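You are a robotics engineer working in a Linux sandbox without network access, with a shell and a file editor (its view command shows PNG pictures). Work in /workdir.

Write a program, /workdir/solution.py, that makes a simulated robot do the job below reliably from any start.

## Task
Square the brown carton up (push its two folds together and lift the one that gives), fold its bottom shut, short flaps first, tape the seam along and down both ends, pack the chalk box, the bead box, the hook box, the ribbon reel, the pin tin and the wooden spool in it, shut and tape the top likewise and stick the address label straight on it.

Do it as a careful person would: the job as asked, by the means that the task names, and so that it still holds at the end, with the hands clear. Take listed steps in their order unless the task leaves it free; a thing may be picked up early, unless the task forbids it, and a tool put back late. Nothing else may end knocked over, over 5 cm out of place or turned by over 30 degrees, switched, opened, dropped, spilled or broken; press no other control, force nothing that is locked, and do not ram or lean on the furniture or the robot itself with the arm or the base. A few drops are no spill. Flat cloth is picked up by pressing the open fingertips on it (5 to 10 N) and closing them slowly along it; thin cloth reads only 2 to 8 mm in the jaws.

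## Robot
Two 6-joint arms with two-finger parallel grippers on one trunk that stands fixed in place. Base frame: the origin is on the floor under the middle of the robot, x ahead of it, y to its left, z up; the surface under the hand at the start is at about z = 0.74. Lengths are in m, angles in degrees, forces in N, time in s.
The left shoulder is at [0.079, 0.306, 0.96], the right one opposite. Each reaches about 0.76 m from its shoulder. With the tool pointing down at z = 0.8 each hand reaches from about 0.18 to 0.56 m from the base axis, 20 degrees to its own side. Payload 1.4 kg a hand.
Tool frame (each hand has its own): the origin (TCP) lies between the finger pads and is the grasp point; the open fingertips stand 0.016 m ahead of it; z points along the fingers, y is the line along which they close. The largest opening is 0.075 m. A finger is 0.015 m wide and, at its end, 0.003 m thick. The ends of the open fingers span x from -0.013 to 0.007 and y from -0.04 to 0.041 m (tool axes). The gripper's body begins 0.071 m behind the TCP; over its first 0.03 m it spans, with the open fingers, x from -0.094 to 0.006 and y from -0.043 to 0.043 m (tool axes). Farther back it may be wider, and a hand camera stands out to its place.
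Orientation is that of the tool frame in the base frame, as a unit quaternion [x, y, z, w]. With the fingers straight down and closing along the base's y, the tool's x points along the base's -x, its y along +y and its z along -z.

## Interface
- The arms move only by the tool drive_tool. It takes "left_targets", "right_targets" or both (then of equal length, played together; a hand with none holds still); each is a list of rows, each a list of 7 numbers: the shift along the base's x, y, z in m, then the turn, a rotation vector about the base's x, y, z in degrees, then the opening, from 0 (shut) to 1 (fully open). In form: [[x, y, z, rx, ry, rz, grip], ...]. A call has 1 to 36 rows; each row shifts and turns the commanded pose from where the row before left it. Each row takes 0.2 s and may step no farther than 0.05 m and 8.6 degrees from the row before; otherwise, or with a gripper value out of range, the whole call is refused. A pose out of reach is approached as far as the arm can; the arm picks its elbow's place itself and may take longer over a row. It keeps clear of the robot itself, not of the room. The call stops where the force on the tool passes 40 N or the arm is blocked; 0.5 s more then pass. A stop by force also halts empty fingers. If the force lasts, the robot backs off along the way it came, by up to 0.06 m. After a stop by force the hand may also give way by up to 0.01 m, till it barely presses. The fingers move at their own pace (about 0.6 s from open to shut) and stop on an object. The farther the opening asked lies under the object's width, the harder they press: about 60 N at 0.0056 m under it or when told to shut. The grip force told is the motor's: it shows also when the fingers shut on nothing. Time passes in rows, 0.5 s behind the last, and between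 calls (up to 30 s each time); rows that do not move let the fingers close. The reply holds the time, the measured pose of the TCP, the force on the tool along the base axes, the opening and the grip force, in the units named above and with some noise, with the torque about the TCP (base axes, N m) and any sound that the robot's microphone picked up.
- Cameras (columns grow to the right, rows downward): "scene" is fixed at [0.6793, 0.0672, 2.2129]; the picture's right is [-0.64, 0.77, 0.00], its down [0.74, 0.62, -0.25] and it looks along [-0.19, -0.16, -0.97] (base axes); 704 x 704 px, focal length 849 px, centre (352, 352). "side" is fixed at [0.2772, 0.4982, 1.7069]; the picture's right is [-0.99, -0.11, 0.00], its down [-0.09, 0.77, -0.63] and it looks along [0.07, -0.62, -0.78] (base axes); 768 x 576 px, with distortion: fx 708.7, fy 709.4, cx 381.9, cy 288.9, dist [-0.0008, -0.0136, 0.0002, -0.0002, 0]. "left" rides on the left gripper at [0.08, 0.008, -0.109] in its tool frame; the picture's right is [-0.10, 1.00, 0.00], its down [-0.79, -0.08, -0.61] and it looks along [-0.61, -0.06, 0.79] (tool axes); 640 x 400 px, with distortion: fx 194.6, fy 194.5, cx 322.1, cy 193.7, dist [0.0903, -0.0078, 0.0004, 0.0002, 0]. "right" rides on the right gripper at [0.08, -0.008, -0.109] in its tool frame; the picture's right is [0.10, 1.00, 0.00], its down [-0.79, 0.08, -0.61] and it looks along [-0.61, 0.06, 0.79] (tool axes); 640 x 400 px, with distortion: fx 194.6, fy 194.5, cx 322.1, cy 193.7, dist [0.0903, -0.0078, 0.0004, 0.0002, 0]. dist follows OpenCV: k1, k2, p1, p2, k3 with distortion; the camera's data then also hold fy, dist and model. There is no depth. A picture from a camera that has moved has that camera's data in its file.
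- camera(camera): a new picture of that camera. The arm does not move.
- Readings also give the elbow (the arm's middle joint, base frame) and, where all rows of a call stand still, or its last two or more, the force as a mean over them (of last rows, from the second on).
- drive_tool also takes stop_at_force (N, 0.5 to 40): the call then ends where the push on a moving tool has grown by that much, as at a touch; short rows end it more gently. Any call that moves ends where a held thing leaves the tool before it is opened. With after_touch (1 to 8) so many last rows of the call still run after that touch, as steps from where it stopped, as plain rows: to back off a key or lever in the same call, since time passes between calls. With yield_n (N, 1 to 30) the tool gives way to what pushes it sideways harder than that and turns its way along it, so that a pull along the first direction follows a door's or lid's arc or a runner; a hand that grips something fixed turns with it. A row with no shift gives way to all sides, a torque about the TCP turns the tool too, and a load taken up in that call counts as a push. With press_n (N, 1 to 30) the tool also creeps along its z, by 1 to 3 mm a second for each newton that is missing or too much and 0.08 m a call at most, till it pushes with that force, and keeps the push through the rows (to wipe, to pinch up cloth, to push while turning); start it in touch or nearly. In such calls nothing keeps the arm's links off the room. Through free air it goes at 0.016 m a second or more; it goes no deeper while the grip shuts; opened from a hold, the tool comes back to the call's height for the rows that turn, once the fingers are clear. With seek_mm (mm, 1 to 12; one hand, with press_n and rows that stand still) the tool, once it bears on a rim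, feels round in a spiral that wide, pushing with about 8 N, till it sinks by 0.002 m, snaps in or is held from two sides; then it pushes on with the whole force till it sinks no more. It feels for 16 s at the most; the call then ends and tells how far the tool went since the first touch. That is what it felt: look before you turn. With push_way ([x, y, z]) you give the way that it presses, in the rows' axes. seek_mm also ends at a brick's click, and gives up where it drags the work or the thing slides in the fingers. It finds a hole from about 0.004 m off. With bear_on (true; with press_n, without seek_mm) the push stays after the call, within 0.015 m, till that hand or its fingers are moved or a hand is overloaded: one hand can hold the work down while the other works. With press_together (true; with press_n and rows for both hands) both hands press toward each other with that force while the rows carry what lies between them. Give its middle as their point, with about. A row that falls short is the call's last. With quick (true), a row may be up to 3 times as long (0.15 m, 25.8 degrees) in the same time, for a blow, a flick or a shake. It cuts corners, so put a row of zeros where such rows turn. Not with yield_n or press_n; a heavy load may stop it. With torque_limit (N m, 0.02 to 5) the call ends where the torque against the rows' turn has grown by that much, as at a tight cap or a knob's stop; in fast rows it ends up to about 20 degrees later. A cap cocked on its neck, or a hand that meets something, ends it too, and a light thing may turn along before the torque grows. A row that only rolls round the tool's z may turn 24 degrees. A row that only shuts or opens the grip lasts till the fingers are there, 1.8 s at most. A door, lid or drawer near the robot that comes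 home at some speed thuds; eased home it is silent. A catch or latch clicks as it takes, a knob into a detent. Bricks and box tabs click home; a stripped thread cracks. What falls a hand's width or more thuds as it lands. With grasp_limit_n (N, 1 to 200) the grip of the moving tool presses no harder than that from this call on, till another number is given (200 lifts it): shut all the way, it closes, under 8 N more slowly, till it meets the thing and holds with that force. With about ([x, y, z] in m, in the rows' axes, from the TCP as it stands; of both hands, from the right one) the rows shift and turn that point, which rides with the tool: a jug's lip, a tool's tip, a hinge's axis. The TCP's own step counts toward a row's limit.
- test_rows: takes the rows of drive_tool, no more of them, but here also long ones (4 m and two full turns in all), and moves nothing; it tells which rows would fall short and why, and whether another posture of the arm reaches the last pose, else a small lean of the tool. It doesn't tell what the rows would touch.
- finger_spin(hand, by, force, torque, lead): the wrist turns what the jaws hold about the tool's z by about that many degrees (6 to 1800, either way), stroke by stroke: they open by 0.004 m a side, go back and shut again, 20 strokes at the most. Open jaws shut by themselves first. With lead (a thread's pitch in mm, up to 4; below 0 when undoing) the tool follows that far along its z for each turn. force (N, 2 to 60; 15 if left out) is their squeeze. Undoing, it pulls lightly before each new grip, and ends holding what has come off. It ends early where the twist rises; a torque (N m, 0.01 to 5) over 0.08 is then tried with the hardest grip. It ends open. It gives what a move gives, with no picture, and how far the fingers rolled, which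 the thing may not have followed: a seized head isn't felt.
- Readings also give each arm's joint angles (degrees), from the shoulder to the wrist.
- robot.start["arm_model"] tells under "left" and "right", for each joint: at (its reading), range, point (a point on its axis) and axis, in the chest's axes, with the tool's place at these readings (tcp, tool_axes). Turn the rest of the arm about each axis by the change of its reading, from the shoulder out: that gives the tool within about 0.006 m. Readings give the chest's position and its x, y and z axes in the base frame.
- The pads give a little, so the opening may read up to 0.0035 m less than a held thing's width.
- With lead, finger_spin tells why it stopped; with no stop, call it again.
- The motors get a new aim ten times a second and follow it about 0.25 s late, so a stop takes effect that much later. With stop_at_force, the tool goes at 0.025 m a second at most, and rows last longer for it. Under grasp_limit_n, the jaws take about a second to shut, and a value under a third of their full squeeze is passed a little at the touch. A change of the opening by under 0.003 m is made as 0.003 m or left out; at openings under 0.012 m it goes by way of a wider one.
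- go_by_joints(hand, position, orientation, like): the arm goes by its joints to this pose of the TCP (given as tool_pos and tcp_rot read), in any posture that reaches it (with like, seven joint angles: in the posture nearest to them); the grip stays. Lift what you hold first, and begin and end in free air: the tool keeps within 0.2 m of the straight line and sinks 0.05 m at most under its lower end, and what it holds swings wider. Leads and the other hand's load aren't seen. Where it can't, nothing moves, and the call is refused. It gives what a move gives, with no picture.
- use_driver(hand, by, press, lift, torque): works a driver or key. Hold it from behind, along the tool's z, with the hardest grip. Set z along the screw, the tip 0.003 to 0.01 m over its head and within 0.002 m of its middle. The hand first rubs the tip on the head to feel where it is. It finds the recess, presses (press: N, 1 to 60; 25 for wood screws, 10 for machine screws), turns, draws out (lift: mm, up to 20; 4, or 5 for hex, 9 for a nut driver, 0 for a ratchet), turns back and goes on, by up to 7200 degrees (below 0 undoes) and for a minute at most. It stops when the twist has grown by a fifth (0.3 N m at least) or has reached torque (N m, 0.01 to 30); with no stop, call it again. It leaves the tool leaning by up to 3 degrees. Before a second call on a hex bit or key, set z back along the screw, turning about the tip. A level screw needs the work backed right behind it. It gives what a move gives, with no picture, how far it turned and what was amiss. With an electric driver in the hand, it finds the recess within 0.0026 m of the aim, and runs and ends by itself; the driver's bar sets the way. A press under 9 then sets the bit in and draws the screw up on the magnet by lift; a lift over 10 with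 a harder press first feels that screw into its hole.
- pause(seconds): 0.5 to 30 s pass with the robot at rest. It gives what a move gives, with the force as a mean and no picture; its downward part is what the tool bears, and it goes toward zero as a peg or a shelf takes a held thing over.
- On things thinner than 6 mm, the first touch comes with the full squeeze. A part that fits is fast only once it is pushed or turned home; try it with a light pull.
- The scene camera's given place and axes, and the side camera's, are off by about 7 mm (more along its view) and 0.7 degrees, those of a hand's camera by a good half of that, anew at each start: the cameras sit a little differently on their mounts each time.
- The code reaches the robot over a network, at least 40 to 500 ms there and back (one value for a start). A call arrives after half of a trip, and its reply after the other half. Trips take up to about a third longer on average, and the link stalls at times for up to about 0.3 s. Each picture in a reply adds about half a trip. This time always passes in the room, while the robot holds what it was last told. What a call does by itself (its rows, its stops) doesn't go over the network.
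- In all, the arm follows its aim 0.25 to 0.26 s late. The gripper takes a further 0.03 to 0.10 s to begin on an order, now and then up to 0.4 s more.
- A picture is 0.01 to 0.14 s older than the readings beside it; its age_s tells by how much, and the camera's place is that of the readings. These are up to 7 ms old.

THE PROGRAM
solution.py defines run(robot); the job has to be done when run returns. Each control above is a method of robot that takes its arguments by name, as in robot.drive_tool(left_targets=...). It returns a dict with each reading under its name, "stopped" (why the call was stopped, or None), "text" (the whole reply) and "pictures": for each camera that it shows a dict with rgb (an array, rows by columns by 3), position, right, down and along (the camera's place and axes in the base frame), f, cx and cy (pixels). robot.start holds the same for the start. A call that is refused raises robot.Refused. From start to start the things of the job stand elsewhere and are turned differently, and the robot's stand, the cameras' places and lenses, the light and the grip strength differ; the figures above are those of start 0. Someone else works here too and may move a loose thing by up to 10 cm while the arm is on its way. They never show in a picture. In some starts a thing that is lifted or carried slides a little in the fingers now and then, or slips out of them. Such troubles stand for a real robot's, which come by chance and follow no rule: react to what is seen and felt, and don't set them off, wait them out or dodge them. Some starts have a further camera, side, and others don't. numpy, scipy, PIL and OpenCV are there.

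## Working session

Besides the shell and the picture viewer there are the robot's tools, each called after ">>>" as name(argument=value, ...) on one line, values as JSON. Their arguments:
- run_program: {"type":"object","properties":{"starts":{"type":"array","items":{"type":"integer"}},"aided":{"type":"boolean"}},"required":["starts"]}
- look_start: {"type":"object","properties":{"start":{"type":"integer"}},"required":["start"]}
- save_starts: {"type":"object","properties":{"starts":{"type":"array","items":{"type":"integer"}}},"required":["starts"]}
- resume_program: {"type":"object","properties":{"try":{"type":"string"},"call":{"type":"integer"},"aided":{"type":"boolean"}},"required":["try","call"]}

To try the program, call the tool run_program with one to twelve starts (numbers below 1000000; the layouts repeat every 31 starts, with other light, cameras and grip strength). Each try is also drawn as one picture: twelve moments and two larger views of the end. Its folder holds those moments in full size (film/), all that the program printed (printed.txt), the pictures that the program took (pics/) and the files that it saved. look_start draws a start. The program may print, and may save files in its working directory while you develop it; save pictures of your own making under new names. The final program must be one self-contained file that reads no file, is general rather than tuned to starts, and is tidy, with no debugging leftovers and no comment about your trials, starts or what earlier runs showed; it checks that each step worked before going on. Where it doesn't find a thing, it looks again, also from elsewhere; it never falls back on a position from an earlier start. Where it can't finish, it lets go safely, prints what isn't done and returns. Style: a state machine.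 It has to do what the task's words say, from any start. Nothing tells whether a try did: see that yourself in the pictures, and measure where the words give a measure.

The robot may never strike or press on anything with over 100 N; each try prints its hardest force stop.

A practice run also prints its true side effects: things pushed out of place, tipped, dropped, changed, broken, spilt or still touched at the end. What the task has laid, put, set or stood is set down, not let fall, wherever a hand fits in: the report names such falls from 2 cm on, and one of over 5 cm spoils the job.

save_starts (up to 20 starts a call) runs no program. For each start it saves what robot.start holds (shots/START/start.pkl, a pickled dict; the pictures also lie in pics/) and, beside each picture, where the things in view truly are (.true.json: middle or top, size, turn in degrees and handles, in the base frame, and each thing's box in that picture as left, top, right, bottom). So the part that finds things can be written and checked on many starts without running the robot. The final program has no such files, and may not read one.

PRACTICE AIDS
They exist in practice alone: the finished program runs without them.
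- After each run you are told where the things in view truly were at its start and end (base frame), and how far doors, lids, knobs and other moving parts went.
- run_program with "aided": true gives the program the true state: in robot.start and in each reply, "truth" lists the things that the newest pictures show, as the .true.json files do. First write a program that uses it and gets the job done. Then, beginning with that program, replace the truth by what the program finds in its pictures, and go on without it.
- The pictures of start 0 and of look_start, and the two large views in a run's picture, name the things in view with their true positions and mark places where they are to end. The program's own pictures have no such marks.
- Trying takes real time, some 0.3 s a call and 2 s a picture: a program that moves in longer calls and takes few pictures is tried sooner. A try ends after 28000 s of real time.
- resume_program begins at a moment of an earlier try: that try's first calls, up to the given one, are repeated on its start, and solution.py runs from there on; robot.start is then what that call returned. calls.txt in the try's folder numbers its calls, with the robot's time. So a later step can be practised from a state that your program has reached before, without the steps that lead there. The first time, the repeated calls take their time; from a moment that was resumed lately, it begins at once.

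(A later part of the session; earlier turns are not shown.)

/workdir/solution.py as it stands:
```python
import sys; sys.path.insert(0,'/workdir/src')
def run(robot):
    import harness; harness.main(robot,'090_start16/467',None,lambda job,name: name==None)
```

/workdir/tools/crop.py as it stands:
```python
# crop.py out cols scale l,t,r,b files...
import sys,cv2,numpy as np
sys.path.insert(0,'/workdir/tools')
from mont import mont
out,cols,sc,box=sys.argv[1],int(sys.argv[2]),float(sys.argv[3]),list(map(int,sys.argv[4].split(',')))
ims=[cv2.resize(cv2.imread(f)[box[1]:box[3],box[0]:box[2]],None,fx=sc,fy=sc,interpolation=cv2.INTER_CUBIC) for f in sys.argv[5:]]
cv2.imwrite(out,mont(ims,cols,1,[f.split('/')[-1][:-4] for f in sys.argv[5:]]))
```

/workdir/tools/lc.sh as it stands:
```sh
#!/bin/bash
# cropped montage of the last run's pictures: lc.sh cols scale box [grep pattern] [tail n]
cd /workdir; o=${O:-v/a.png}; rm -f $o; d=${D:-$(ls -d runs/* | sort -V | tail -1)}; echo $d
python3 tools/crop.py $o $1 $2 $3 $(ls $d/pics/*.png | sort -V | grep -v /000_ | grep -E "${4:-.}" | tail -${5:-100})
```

```bash
cd /workdir; grep -v '  roll' runs/091_start16/printed.txt | cut -c1-170 | head -90
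```

```text
== fetch call 467 t0 cpu1
    lift pin tin right -41.4237 (24, 0)
  see@470 pin tin right 0.27 [-15  -2] 0
    width 0.0451 [ 0.0001 -0.0006 -0.0003]
== stow call 478 t913 cpu1
  fit@482 slr (0.434 -0.221 -72) sk93 L1 N2 F1 sup0.80 n297 | [1 1 2] y-72.0 t90 sk87 fT-2 rB90 rT-2
    inside (-0.02, 180, 24, 0, 3) [ 0.0021 -0.0016 -0.0012] [-1.7 -0.2  1.9] None
  peek@485 [1 1 2] y-72.0 t90 sk87 bB90 fB90 lB90 rB90 rT-2 
== fetch call 487 t936 cpu2
    lift wooden spool left 0 (0, 0, np.int64(0))
  see@489 wooden spool left 0.82 [ 1 -1] 0
    width 0.035 [-0.0005 -0.0016 -0.0006]
== fetch call 501 t964 cpu2
    lift wooden spool right -26.4237 (6, 0)
  see@504 wooden spool right 0.82 [0 0] 0
    width 0.0348 [ 0.0004 -0.0011 -0.0005]
== stow call 509 t982 cpu2
  fit@514 slr (0.431 -0.223 -73) sk93 L1 N2 F1 sup0.84 n346 | [1 0 2] y-72.0 t90 sk87 fT-1 rT-2
    inside (-0.02, 180, 6, 0, 3) [ 0.0018 -0.0005 -0.003 ] [ 0.7  0.2 -0.5] None
  peek@517 [1 0 2] y-72.0 t90 sk87 bB90 fB90 lB90 rB90 
== fetch call 519 t1006 cpu3
  fit@524 slr (0.430 -0.223 -72) sk92 L2 R-2 N1 sup0.83 n589 | [0 1 2] y-72.0 t90 sk87 fT-1 lB90 rT-2
== fold_short call 524 t1014 cpu3
    bend R ('right', -30, 0, 1)
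  fit@528 slr (0.430 -0.223 -72) sk93 L2 R-2 N1 F-2 sup0.89 n609 | [0 1 2] y-72.0 t90 sk87 fT-1 rT-2
    trial [-0.0003 -0.0005 -0.0028  1.1004  0.122   0.0021] [ 1.4 -1.  -0.1]
  peek@534 [0 1 0] y-72.0 t90 sk87 fT-1 rB90 rT46 
  fit@541 slr (0.431 -0.223 -71) sk93 L2 R24 N2 F-1 sup0.87 n592 | [0 1 2] y-71.0 t90 sk87 fT-1 lB90 rT21
    bend L ('right', 15, -0.025, -1)
  fit@546 slr (0.432 -0.223 -72) sk92 L1 R23 F-2 sup0.86 n430 | [0 0 2] y-71.0 t90 sk87 fT-1 lB90 rT21
    trial [ 0.     -0.002  -0.003  -0.3226 -1.0556 -0.2559] [-1.6  1.  -1. ]
  peek@552 [-1  3  0] y-72.0 t90 sk87 bB90 fT-1 lB90 lT46 
  fit@560 slr (0.432 -0.225 -71) sk93 L23 R24 N2 F-1 sup0.87 n521 | [1 2 2] y-72.0 t90 sk87 fT-1 lB90 lT21 rT21
    press {'left': (0, 55, 0), 'right': (30, 62, -20)}
  fit@565 slr (0.432 -0.225 -72) sk93 L23 R23 N1 F-1 sup0.87 n432 | [1 2 2] y-72.0 t90 sk87 fT-1 lT21 rT21
  fit@572 slr (0.432 -0.226 -71) sk92 L68 R69 N1 F-1 sup0.87 n571 | [1 1 2] y-72.0 t90 sk87 fT-1 lB90 lT67 rT67
== crease_short call 572 t1090 cpu7
    squeeze R ('right', 84, -0.045, 0)
  fit@576 slr (0.432 -0.226 -71) sk92 L68 R69 N1 F-2 sup0.81 n578 | [1 0 2] y-72.0 t90 sk87 fT-1 lT67 rB90 rT67
  peek@582 [ 2 -5  2] y-71.0 t90 sk87 bB90 rB90 rT153 
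    squeeze L ('right', 84, -0.045, 0)
  fit@589 slr (0.431 -0.223 -71) sk92 L67 R88 F-2 sup0.70 n371 | [ 1 -1  2] y-71.0 t90 sk87 fT-1 lB90 lT67 rT87
  peek@595 [  8 -44 -63] y-61.0 t93 sk87 bB90 fT-1 lB90 lT134 
  fit@602 slr (0.485 -0.238 -48) sk93 L82 R88 F-1 sup0.65 n384 | [-7  4  2] y-47.0 t90 sk88 bB90 fT-1 lT80 rT86
    squeeze L ('right', 90, -0.045, 0)
  fit@606 slr (0.491 -0.242 -47) sk93 L81 R87 F-2 sup0.75 n486 | [-1  1  2] y-47.0 t90 sk88 bB90 fT-1 lB90 lT80 rT86
  peek@612 [-6  6  2] y-47.0 t90 sk88 bB90 fB90 fT-1 lB90 lT146 
  fit@619 slr (0.497 -0.246 -47) sk93 L86 R87 sup0.83 n527 | [0 2 2] y-47.0 t90 sk88 fT-1 lB90 lT86 rT86
== fold_long call 619 t1165 cpu10
    goal [ 0.495  -0.22    0.7945] -52.0
    bend N ('left', 20, 0.098, 1)
  fit@625 slr (0.497 -0.247 -47) sk92 L87 R88 N1 F-1 sup0.84 n399 | [0 0 2] y-47.0 t90 sk88 bB90 fT-1 lB90 lT86
    trial [ 0.0001  0.0001  0.002   0.1909 -1.6466 -0.8   ] [-0.4 -0.4  2.7]
  peek@631 [ -3 -19   0] y-51.0 t87 sk88 bB90 bT83 fT-1 lB90 lT89 
  fit@639 slr (0.492 -0.221 -52) sk92 L86 R89 N43 sup0.84 n498 | [0 1 2] y-52.0 t90 sk88 bT43 fT-1 lB90 lT86 rT88
    bend F ('left', 20, 0.098, -1)
  fit@643 slr (0.492 -0.222 -53) sk92 L90 R89 N43 sup0.86 n544 | [0 0 2] y-52.0 t90 sk88 bT43 fB90 fT-1 lB90 lT86
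    trial [-0.0012 -0.0024  0.0013 -1.7565  1.1053 -0.3799] [-0.6  0.4  2.4]
  peek@649 [-1 -1 -2] y-53.0 t91 sk88 bB90 bT42 fB90 fT84 lB90 lT90 
  fit@656 slr (0.494 -0.217 -52) sk92 L89 R90 N43 F44 sup0.87 n512 | [1 0 2] y-52.0 t90 sk88 bB90 bT42 fT43 lB90 lT88 rT88
== take_gun call 656 t1222 cpu12
  see@658 tape gun right 0.66 [2 1] 0
  peek@661 [1 0 2] y-52.0 t90 sk88 bT42 fT43 lB90 lT88 
  peek@663 [1 0 2] y-52.0 t90 sk88 bT42 fT43 lB90 lT88 gun err(uvw) [-1  1  5] y38.0 t0 | est y38 t1
== tape call 663 t1238 cpu13
  fit@669 slr (0.494 -0.217 -52) sk92 L89 R90 N43 F44 sup0.83 n294 | [1 0 2] y-52.0 t90 sk88 bB90 bT42 fT43 lT88 rT88
    hold [-0.0041 -0.0014 -0.0077] [-6.1 10.  27.1]
  fit@672 sl (0.492 -0.218 -52) sk91 L90 R90 N85 F87 sup0.81 n228 | [-1  0  2] y-52.0 t90 sk88 bB90 bT90 fT88 lT90 rT90
  peek@681 [-1  0  2] y-52.0 t90 sk88 bB90 bT90 fT90 lT90 rT90 gun err(uvw) [-3  3  4] y-50.0 t90 | est y-45 t90
Trouble in tape: the tape has not taken hold
   at call 682 tape_seam:77<tape:137
  fit@691 sl (0.494 -0.218 -52) sk92 L90 R89 N90 F90 sup0.91 n338 | [1 1 2] y-52.0 t90 sk88 bT90 fT90 lB90 lT90 rT90
  fit@691 sl (0.494 -0.219 -52) sk92 L90 R90 N79 F60 sup0.86 n292 | [0 1 2] y-52.0 t90 sk88 bT90 fT90 lB90 lT90 rT90
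  fit@691 sl (0.495 -0.218 -52) sk92 L91 R89 N91 F90 sup0.91 n336 | [1 1 2] y-52.0 t90 sk88 bT90 fT90 lB90 lT90 rT90
== tape call 692 t1309 cpu16
  fit@698 slr (0.494 -0.219 -52) sk91 L90 R88 N87 F87 sup0.81 n263 | [0 0 2] y-52.0 t90 sk88 bB90 bT90 fT90 lT90 rT90
    hold [-0.0029 -0.0004 -0.0093] [-5.1  9.2 26.3]
  fit@701 sl (0.494 -0.221 -52) sk92 L90 R90 N85 F88 sup0.72 n222 | [0 0 2] y-52.0 t90 sk88 bB90 bT90 fT90 lT90 rT90
  peek@710 [0 0 2] y-52.0 t90 sk88 bB90 bT90 fT90 lT90 rT90 gun err(uvw) [-3  4  4] y-52.0 t90 | est y-32 t90
Trouble in tape: the tape has not taken hold
   at call 711 tape_seam:77<tape:137
  fit@720 sl (0.495 -0.220 -52) sk92 L90 R88 N90 F91 sup0.91 n316 | [0 1 2] y-52.0 t90 sk88 bT90 fT90 lB90 lT90 rT90
  fit@720 sl (0.495 -0.220 -52) sk92 L91 R87 N91 F91 sup0.91 n333 | [0 1 2] y-52.0 t90 sk88 bT90 fT90 lB90 lT90 rT90
  fit@720 sl (0.495 -0.220 -52) sk92 L91 R92 N89 F89 sup0.91 n331 | [0 1 2] y-52.0 t90 sk88 bT90 fT90 lB90 lT90 rT90
== tape call 721 t1379 cpu18
  fit@726 slr (0.494 -0.221 -52) sk92 L91 R88 N87 F87 sup0.79 n265 | [-1  0  2] y-52.0 t90 sk88 bB90 bT90 fT90 lT90 rT90
    hold [-0.0028 -0.0002 -0.0083] [-5.5 10.7 27.2]
  fit@729 sl (0.495 -0.223 -53) sk92 L90 R90 N85 F88 sup0.73 n227 | [0 0 2] y-53.0 t90 sk88 bB90 bT90 fT90 lT90 rT90
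  peek@738 [0 0 2] y-53.0 t90 sk88 bB90 bT90 fT90 lT90 rT90 gun err(uvw) [-3  3  4] y-45.0 t90 | est y-27 t90
Trouble in tape: the tape has not taken hold
```

```bash
cd /workdir; grep '  roll' runs/091_start16/printed.txt | cut -c1-170 | head -16; echo; grep -E '  roll|peek' runs/081_start16/printed.txt | cut -c1-170; ls runs/091_start16/pics | grep png | sed -n '1,200p' | tr '\n' ' ' | sed 's/.png//g'; grep -E '^(59[0-9]|57[7-9]|58[0-4]|60[7-9]|61[0-4]) ' runs/091_start16/log.txt | cut -c1-200
```

```text
    roll [ 0.1275 -0.06   88.     -6.5     0.    ] [ 0.1291 -0.0013 -0.0655] 88 ['rip']
    roll [ 0.1275 -0.048  88.     -6.5    -1.    ] [ 0.129   0.0006 -0.0555] 88 []
    roll [ 0.1275 -0.036  88.     -6.5    -1.    ] [ 0.1292  0.0003 -0.0437] 88 ['snap', 'rip']
    roll [ 0.1275 -0.024  88.     -6.5    -1.    ] [ 0.1292  0.0001 -0.0312] 88 ['rip']
    roll [ 0.1275 -0.008  88.     -6.5    -1.    ] [ 0.1288  0.0005 -0.0148] 88 ['rip']
    roll [ 0.102  0.016 88.    -1.     0.   ] [ 0.0898 -0.0012  0.0124] 90 []
    roll [ 0.102  0.014 88.    -1.     6.5  ] [ 0.0894 -0.0001  0.0111] 91 ['rip']
    roll [ 0.05   0.014 88.    -1.     6.5  ] [0.0492 0.0041 0.0115] 89 ['rip', 'rip']
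    roll [ 0.1275 -0.06   88.     -6.5     0.    ] [ 0.1273 -0.0002 -0.0654] 89 ['rip']
    roll [ 0.1275 -0.048  88.     -6.5    -1.    ] [ 0.1278  0.0006 -0.055 ] 89 []
    roll [ 0.1275 -0.036  88.     -6.5    -1.    ] [ 0.1273  0.0012 -0.0424] 89 ['snap', 'rip']
    roll [ 0.1275 -0.024  88.     -6.5    -1.    ] [ 0.128   0.0011 -0.0315] 89 ['rip']
    roll [ 0.1275 -0.008  88.     -6.5    -1.    ] [ 0.1277  0.0011 -0.0148] 88 ['rip']
    roll [ 0.102  0.016 88.    -1.     0.   ] [ 0.0882 -0.0012  0.0111] 91 []
    roll [ 0.102  0.014 88.    -1.     6.5  ] [0.0878 0.0012 0.0115] 91 ['rip']
    roll [ 0.05   0.014 88.    -1.     6.5  ] [0.0488 0.0047 0.0119] 89 ['rip']

    roll [ 0.1275 -0.06   88.      0.      0.    ] [ 0.1248 -0.0047 -0.0615] 89 []
  peek@229 [-3  1  0] y-43.0 t90 sk87 bB88 fB90 lB90 rB90 gun err(uvw) [8 2 0] y-63.0 t89 | est y-80 t89
    roll [ 0.1275 -0.06   88.     -6.5     0.    ] [ 0.131  -0.0066 -0.0614] 88 []
  peek@231 [-3  1  0] y-43.0 t90 sk87 bB88 fB90 lB90 rB90 gun err(uvw) [7 8 1] y-60.0 t89 | est y-126 t89
    roll [ 0.1275 -0.048  88.     -6.5    -1.    ] [ 0.1315 -0.0066 -0.0489] 88 []
    roll [ 0.1275 -0.036  88.     -6.5    -1.    ] [ 0.1316 -0.0067 -0.0363] 88 ['rip']
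    roll [ 0.1275 -0.024  88.     -6.5    -1.    ] [ 0.1318 -0.0068 -0.0231] 88 ['rip']
    roll [ 0.1275 -0.008  88.     -6.5    -1.    ] [ 0.132  -0.007  -0.0087] 88 ['rip']
    roll [ 0.102  0.016 88.    -1.     0.   ] [0.0968 0.0004 0.0215] 89 ['rip']
    roll [ 0.102  0.014 88.    -1.     6.5  ] [0.0969 0.0049 0.0222] 89 []
    roll [ 0.05   0.014 88.    -1.     6.5  ] [0.0608 0.0079 0.0221] 86 ['rip']
  peek@239 [-3  2  0] y-43.0 t90 sk88 bB90 fB90 lB90 rB90 gun err(uvw) [ 4  3 -2] y-31.0 t91 | est y-33 t91
    roll [ 0.     0.014 78.    -1.     6.5  ] [0.0078 0.0077 0.0214] 77 ['rip', 'rip', 'rip']
    roll [-0.04   0.014 60.    -1.     6.5  ] [-0.0372  0.0048  0.0194] 60 ['rip', 'rip']
    roll [-0.075  0.014 52.    -1.     6.5  ] [-0.0724  0.0021  0.0177] 52 ['rip']
    roll [-0.104  0.014 46.    -1.     6.5  ] [-0.1027 -0.0011  0.0166] 46 ['rip']
  peek@247 [-4  1  0] y-43.0 t90 sk87 bB90 fB90 lB90 gun err(uvw) [ 7  6 -2] y-44.0 t90 | est y-43 t89
    roll [-0.1315 -0.012  38.      0.      1.    ] [-0.1369 -0.0014 -0.0177] 40 []
    roll [-0.1275 -0.012  38.      6.5     1.    ] [-0.1338 -0.0009 -0.0193] 40 ['rip']
    roll [-0.1275 -0.024  38.      6.5     1.    ] [-0.1342 -0.0004 -0.03  ] 40 []
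    roll [-0.1275 -0.036  38.      6.5     1.    ] [-0.1341 -0.0001 -0.0416] 40 ['rip']
    roll [-0.1275 -0.048  38.      6.5     1.    ] [-0.1344 -0.0004 -0.0548] 40 []
    roll [-0.1275 -0.058  38.      6.5     1.    ] [-0.1342 -0.0016 -0.0648] 40 []
  peek@254 [-4  1  0] y-43.0 t90 sk88 bB90 fB90 lB90 gun err(uvw) [ 3 -1 -4] y-44.0 t90 | est y-45 t90
    roll [-0.1275 -0.056  46.      2.      1.    ] [-0.1292 -0.0052 -0.0596] 47 []
    roll [-0.1275 -0.056  50.      2.      1.    ] [-0.1299 -0.0028 -0.0584] 51 ['snap']
  peek@257 [-4  1  0] y-43.0 t90 sk88 bB90 fB90 lB90 gun err(uvw) [ 5 -1 -4] y-44.0 t90 | est y-44 t90
    roll [-0.16  0.05 65.    0.    0.  ] [-0.1595 -0.002   0.0509] 65 []
    roll [-0.02  0.08 70.    0.    0.  ] [-0.0209 -0.0047  0.0796] 71 []
  peek@267 [ 1 -2  0] y-43.0 t90 sk87 bB90 fB90 lB90 gun err(uvw) [9 1 1] y38.0 t0 | est y38 t1
529_right 531_scene 539_scene 540_left 541_right 544_right 548_left 564_right 572_scene 573_left 574_right 577_right 582_scene 583_left 584_right 586_scene 587_left 588_right 594_scene 599_scene 600_left 601_right 604_scene 605_left 606_right 612_scene 618_scene 619_left 620_right 623_scene 624_left 625_right 630_scene 631_left 632_right 634_scene 635_left 636_right 642_right 647_scene 648_left 649_right 655_right 660_scene 661_left 662_right 664_scene 665_left 666_right 672_right 677_scene 678_left 679_right 680_scene 683_scene 684_left 685_right 691_scene 697_scene 698_left 699_right 701_scene 702_left 703_right 709_scene 714_scene 715_left 716_right 718_right 721_right 723_right 727_scene 728_left 729_right 731_scene 732_left 741_left 750_scene 751_left 752_scene 756_scene 757_left 758_right 760_scene 761_left 770_left 779_scene 780_left 781_scene 784_scene 785_left 786_right 788_scene 789_left 798_left 807_scene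 808_left 809_scene 812_scene 813_left 814_right 816_scene 817_left 826_left 835_scene 836_left 837_scene 840_scene 841_left 842_right 844_scene 845_left 854_left 865_right 870_scene 871_left 872_right 577 t1099 squeeze:226<crease_short:106 R11 [0.4156, -0.3285, 0.8241] F[0.1, 0.5, 3.3] w0.0600 
578 t1100 squeeze:228<crease_short:106 R2 [0.4158, -0.3299, 0.8236] F[-0.2, 0.3, 1.0] w0.0439 
579 t1102 squeeze:228<crease_short:106 R2 [0.4163, -0.3328, 0.8232] F[-1.3, 2.6, 2.2] w0.0343 
580 t1103 squeeze:228<crease_short:106 R2 [0.4182, -0.3386, 0.8238] F[-0.5, 0.7, 1.9] w0.0211 
581 t1104 squeeze:228<crease_short:106 R2 [0.4192, -0.341, 0.8238] F[-2.6, -0.4, 0.4] w0.0192 
583 t1106 squeeze:230<crease_short:106 R2 [0.4161, -0.3302, 0.8361] F[1.5, -0.7, 1.3] w0.0595 
584 t1108 squeeze:231<crease_short:106 R7 [0.4179, -0.3295, 0.9039] F[-0.4, -0.5, 0.0] w0.0595 
590 t1120 squeeze:226<crease_short:106 R11 [0.3458, -0.1208, 0.8348] F[-2.9, 7.2, 23.9] w0.0607 
591 t1122 squeeze:228<crease_short:106 R2 [0.343, -0.1135, 0.8343] F[-3.4, 8.5, 22.5] w0.0470 
592 t1123 squeeze:228<crease_short:106 R2 [0.3428, -0.1134, 0.8316] F[-2.3, 5.0, 20.1] w0.0353 
593 t1124 squeeze:228<crease_short:106 R2 [0.3438, -0.1146, 0.8293] F[-2.0, 6.2, 18.2] w0.0235 
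594 t1125 squeeze:228<crease_short:106 R2 [0.3445, -0.1251, 0.825] F[-3.1, 1.6, 7.1] w0.0122 
596 t1126 squeeze:230<crease_short:106 R2 [0.3572, -0.1466, 0.8378] F[0.6, 1.9, 6.5] w0.0600 
597 t1129 squeeze:231<crease_short:106 R7 [0.3616, -0.1504, 0.9057] F[0.2, -0.1, -0.8] w0.0600 
598 t1132 locate:154<crease_short:108 L14 [0.3573, 0.0142, 1.0251] F[-1.5, 1.0, -0.5] w0.0000 
599 t1138 locate:154<crease_short:108 R23 [0.3101, -0.3025, 1.0152] F[0.9, 0.2, 0.6] w0.0600 
607 t1149 squeeze:226<crease_short:106 R11 [0.4003, -0.2048, 0.824] F[0.1, 0.1, 2.8] w0.0600 
608 t1150 squeeze:228<crease_short:106 R2 [0.399, -0.2035, 0.8225] F[-2.5, -0.1, 1.5] w0.0463 
609 t1152 squeeze:228<crease_short:106 R2 [0.396, -0.2004, 0.8226] F[-1.9, -1.3, 0.6] w0.0314 
610 t1153 squeeze:228<crease_short:106 R2 [0.3951, -0.1982, 0.8232] F[0.2, -1.9, 1.1] w0.0242 
611 t1154 squeeze:228<crease_short:106 R2 [0.3942, -0.1976, 0.8237] F[2.6, -0.8, 2.2] w0.0235 
613 t1156 squeeze:230<crease_short:106 R2 [0.4004, -0.2054, 0.8362] F[-2.2, -1.5, -0.2] w0.0602 
614 t1158 squeeze:231<crease_short:106 R7 [0.3997, -0.2058, 0.9038] F[-0.4, 0.0, 0.3] w0.0602 
```

```bash
cd /workdir; tools/lc.sh 3 1 0,0,640,400 '649_|655_|672_|732_|741_|865_|871_|872_|751_'
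```

```text
runs/091_start16
```

View /workdir/v/a.png

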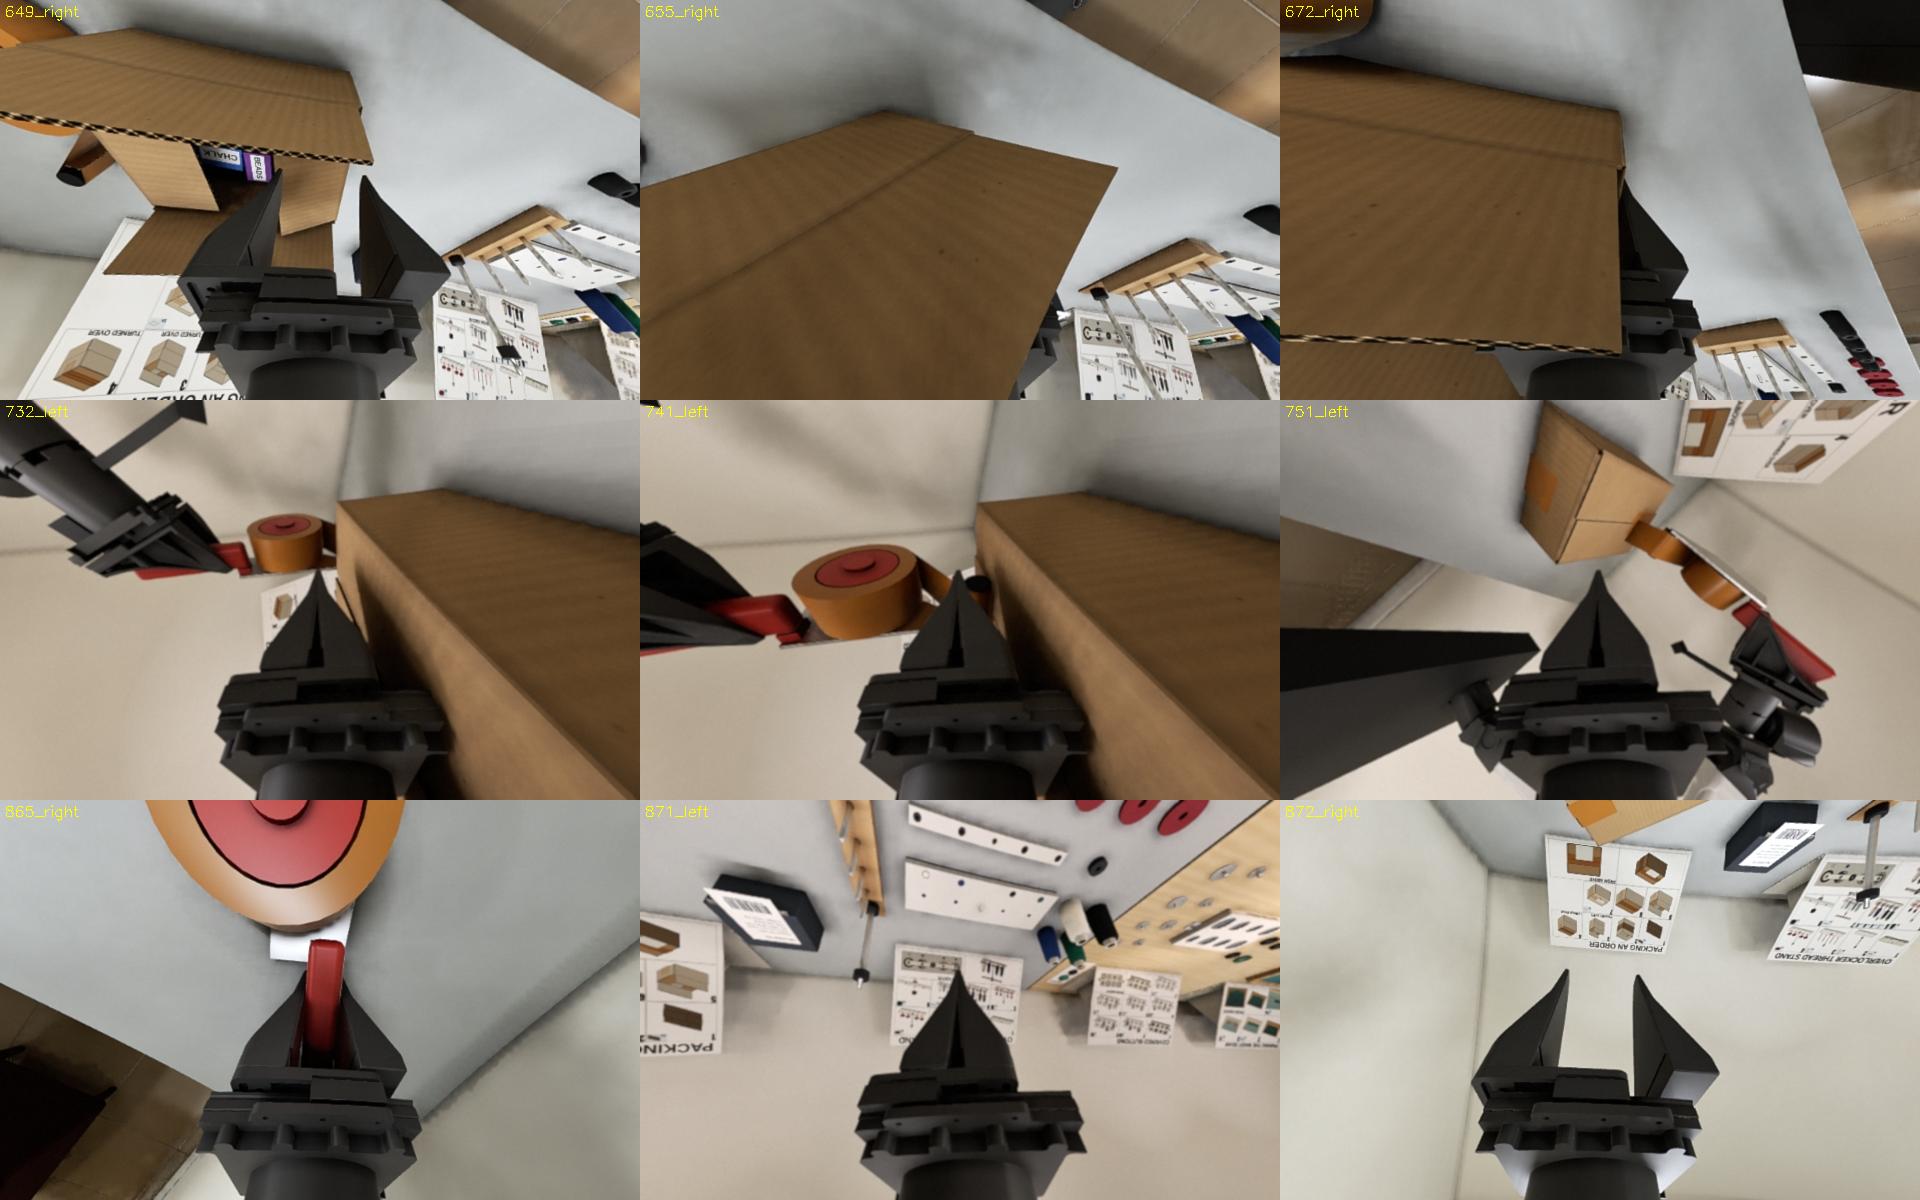

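```bash
cd /workdir; wc -l src/*.py; cat tools/sol.sh
```

```text
   114 src/body.py
    74 src/calib.py
    74 src/carton.py
   143 src/dev.py
   109 src/dev0.py
    89 src/eyes.py
   124 src/find.py
    80 src/harness.py
   277 src/job.py
   163 src/job1.py
   232 src/job2.py
    94 src/job3.py
    62 src/job4.py
    62 src/job5.py
   220 src/kin.py
   224 src/motion.py
   541 src/plan.py
    54 src/room.py
   265 src/vision.py
  3001 total
#!/bin/bash
# sol.sh [resume] [state] [stop state]
q(){ if [ -z "$1" -o "$1" = - ]; then echo None; else echo "'$1'"; fi; }
cat > /workdir/solution.py <<X
import sys; sys.path.insert(0,'/workdir/src')
def run(robot):
    import harness; harness.main(robot,$(q $1),$(q $2),lambda job,name: name==$(q $3))
X
```

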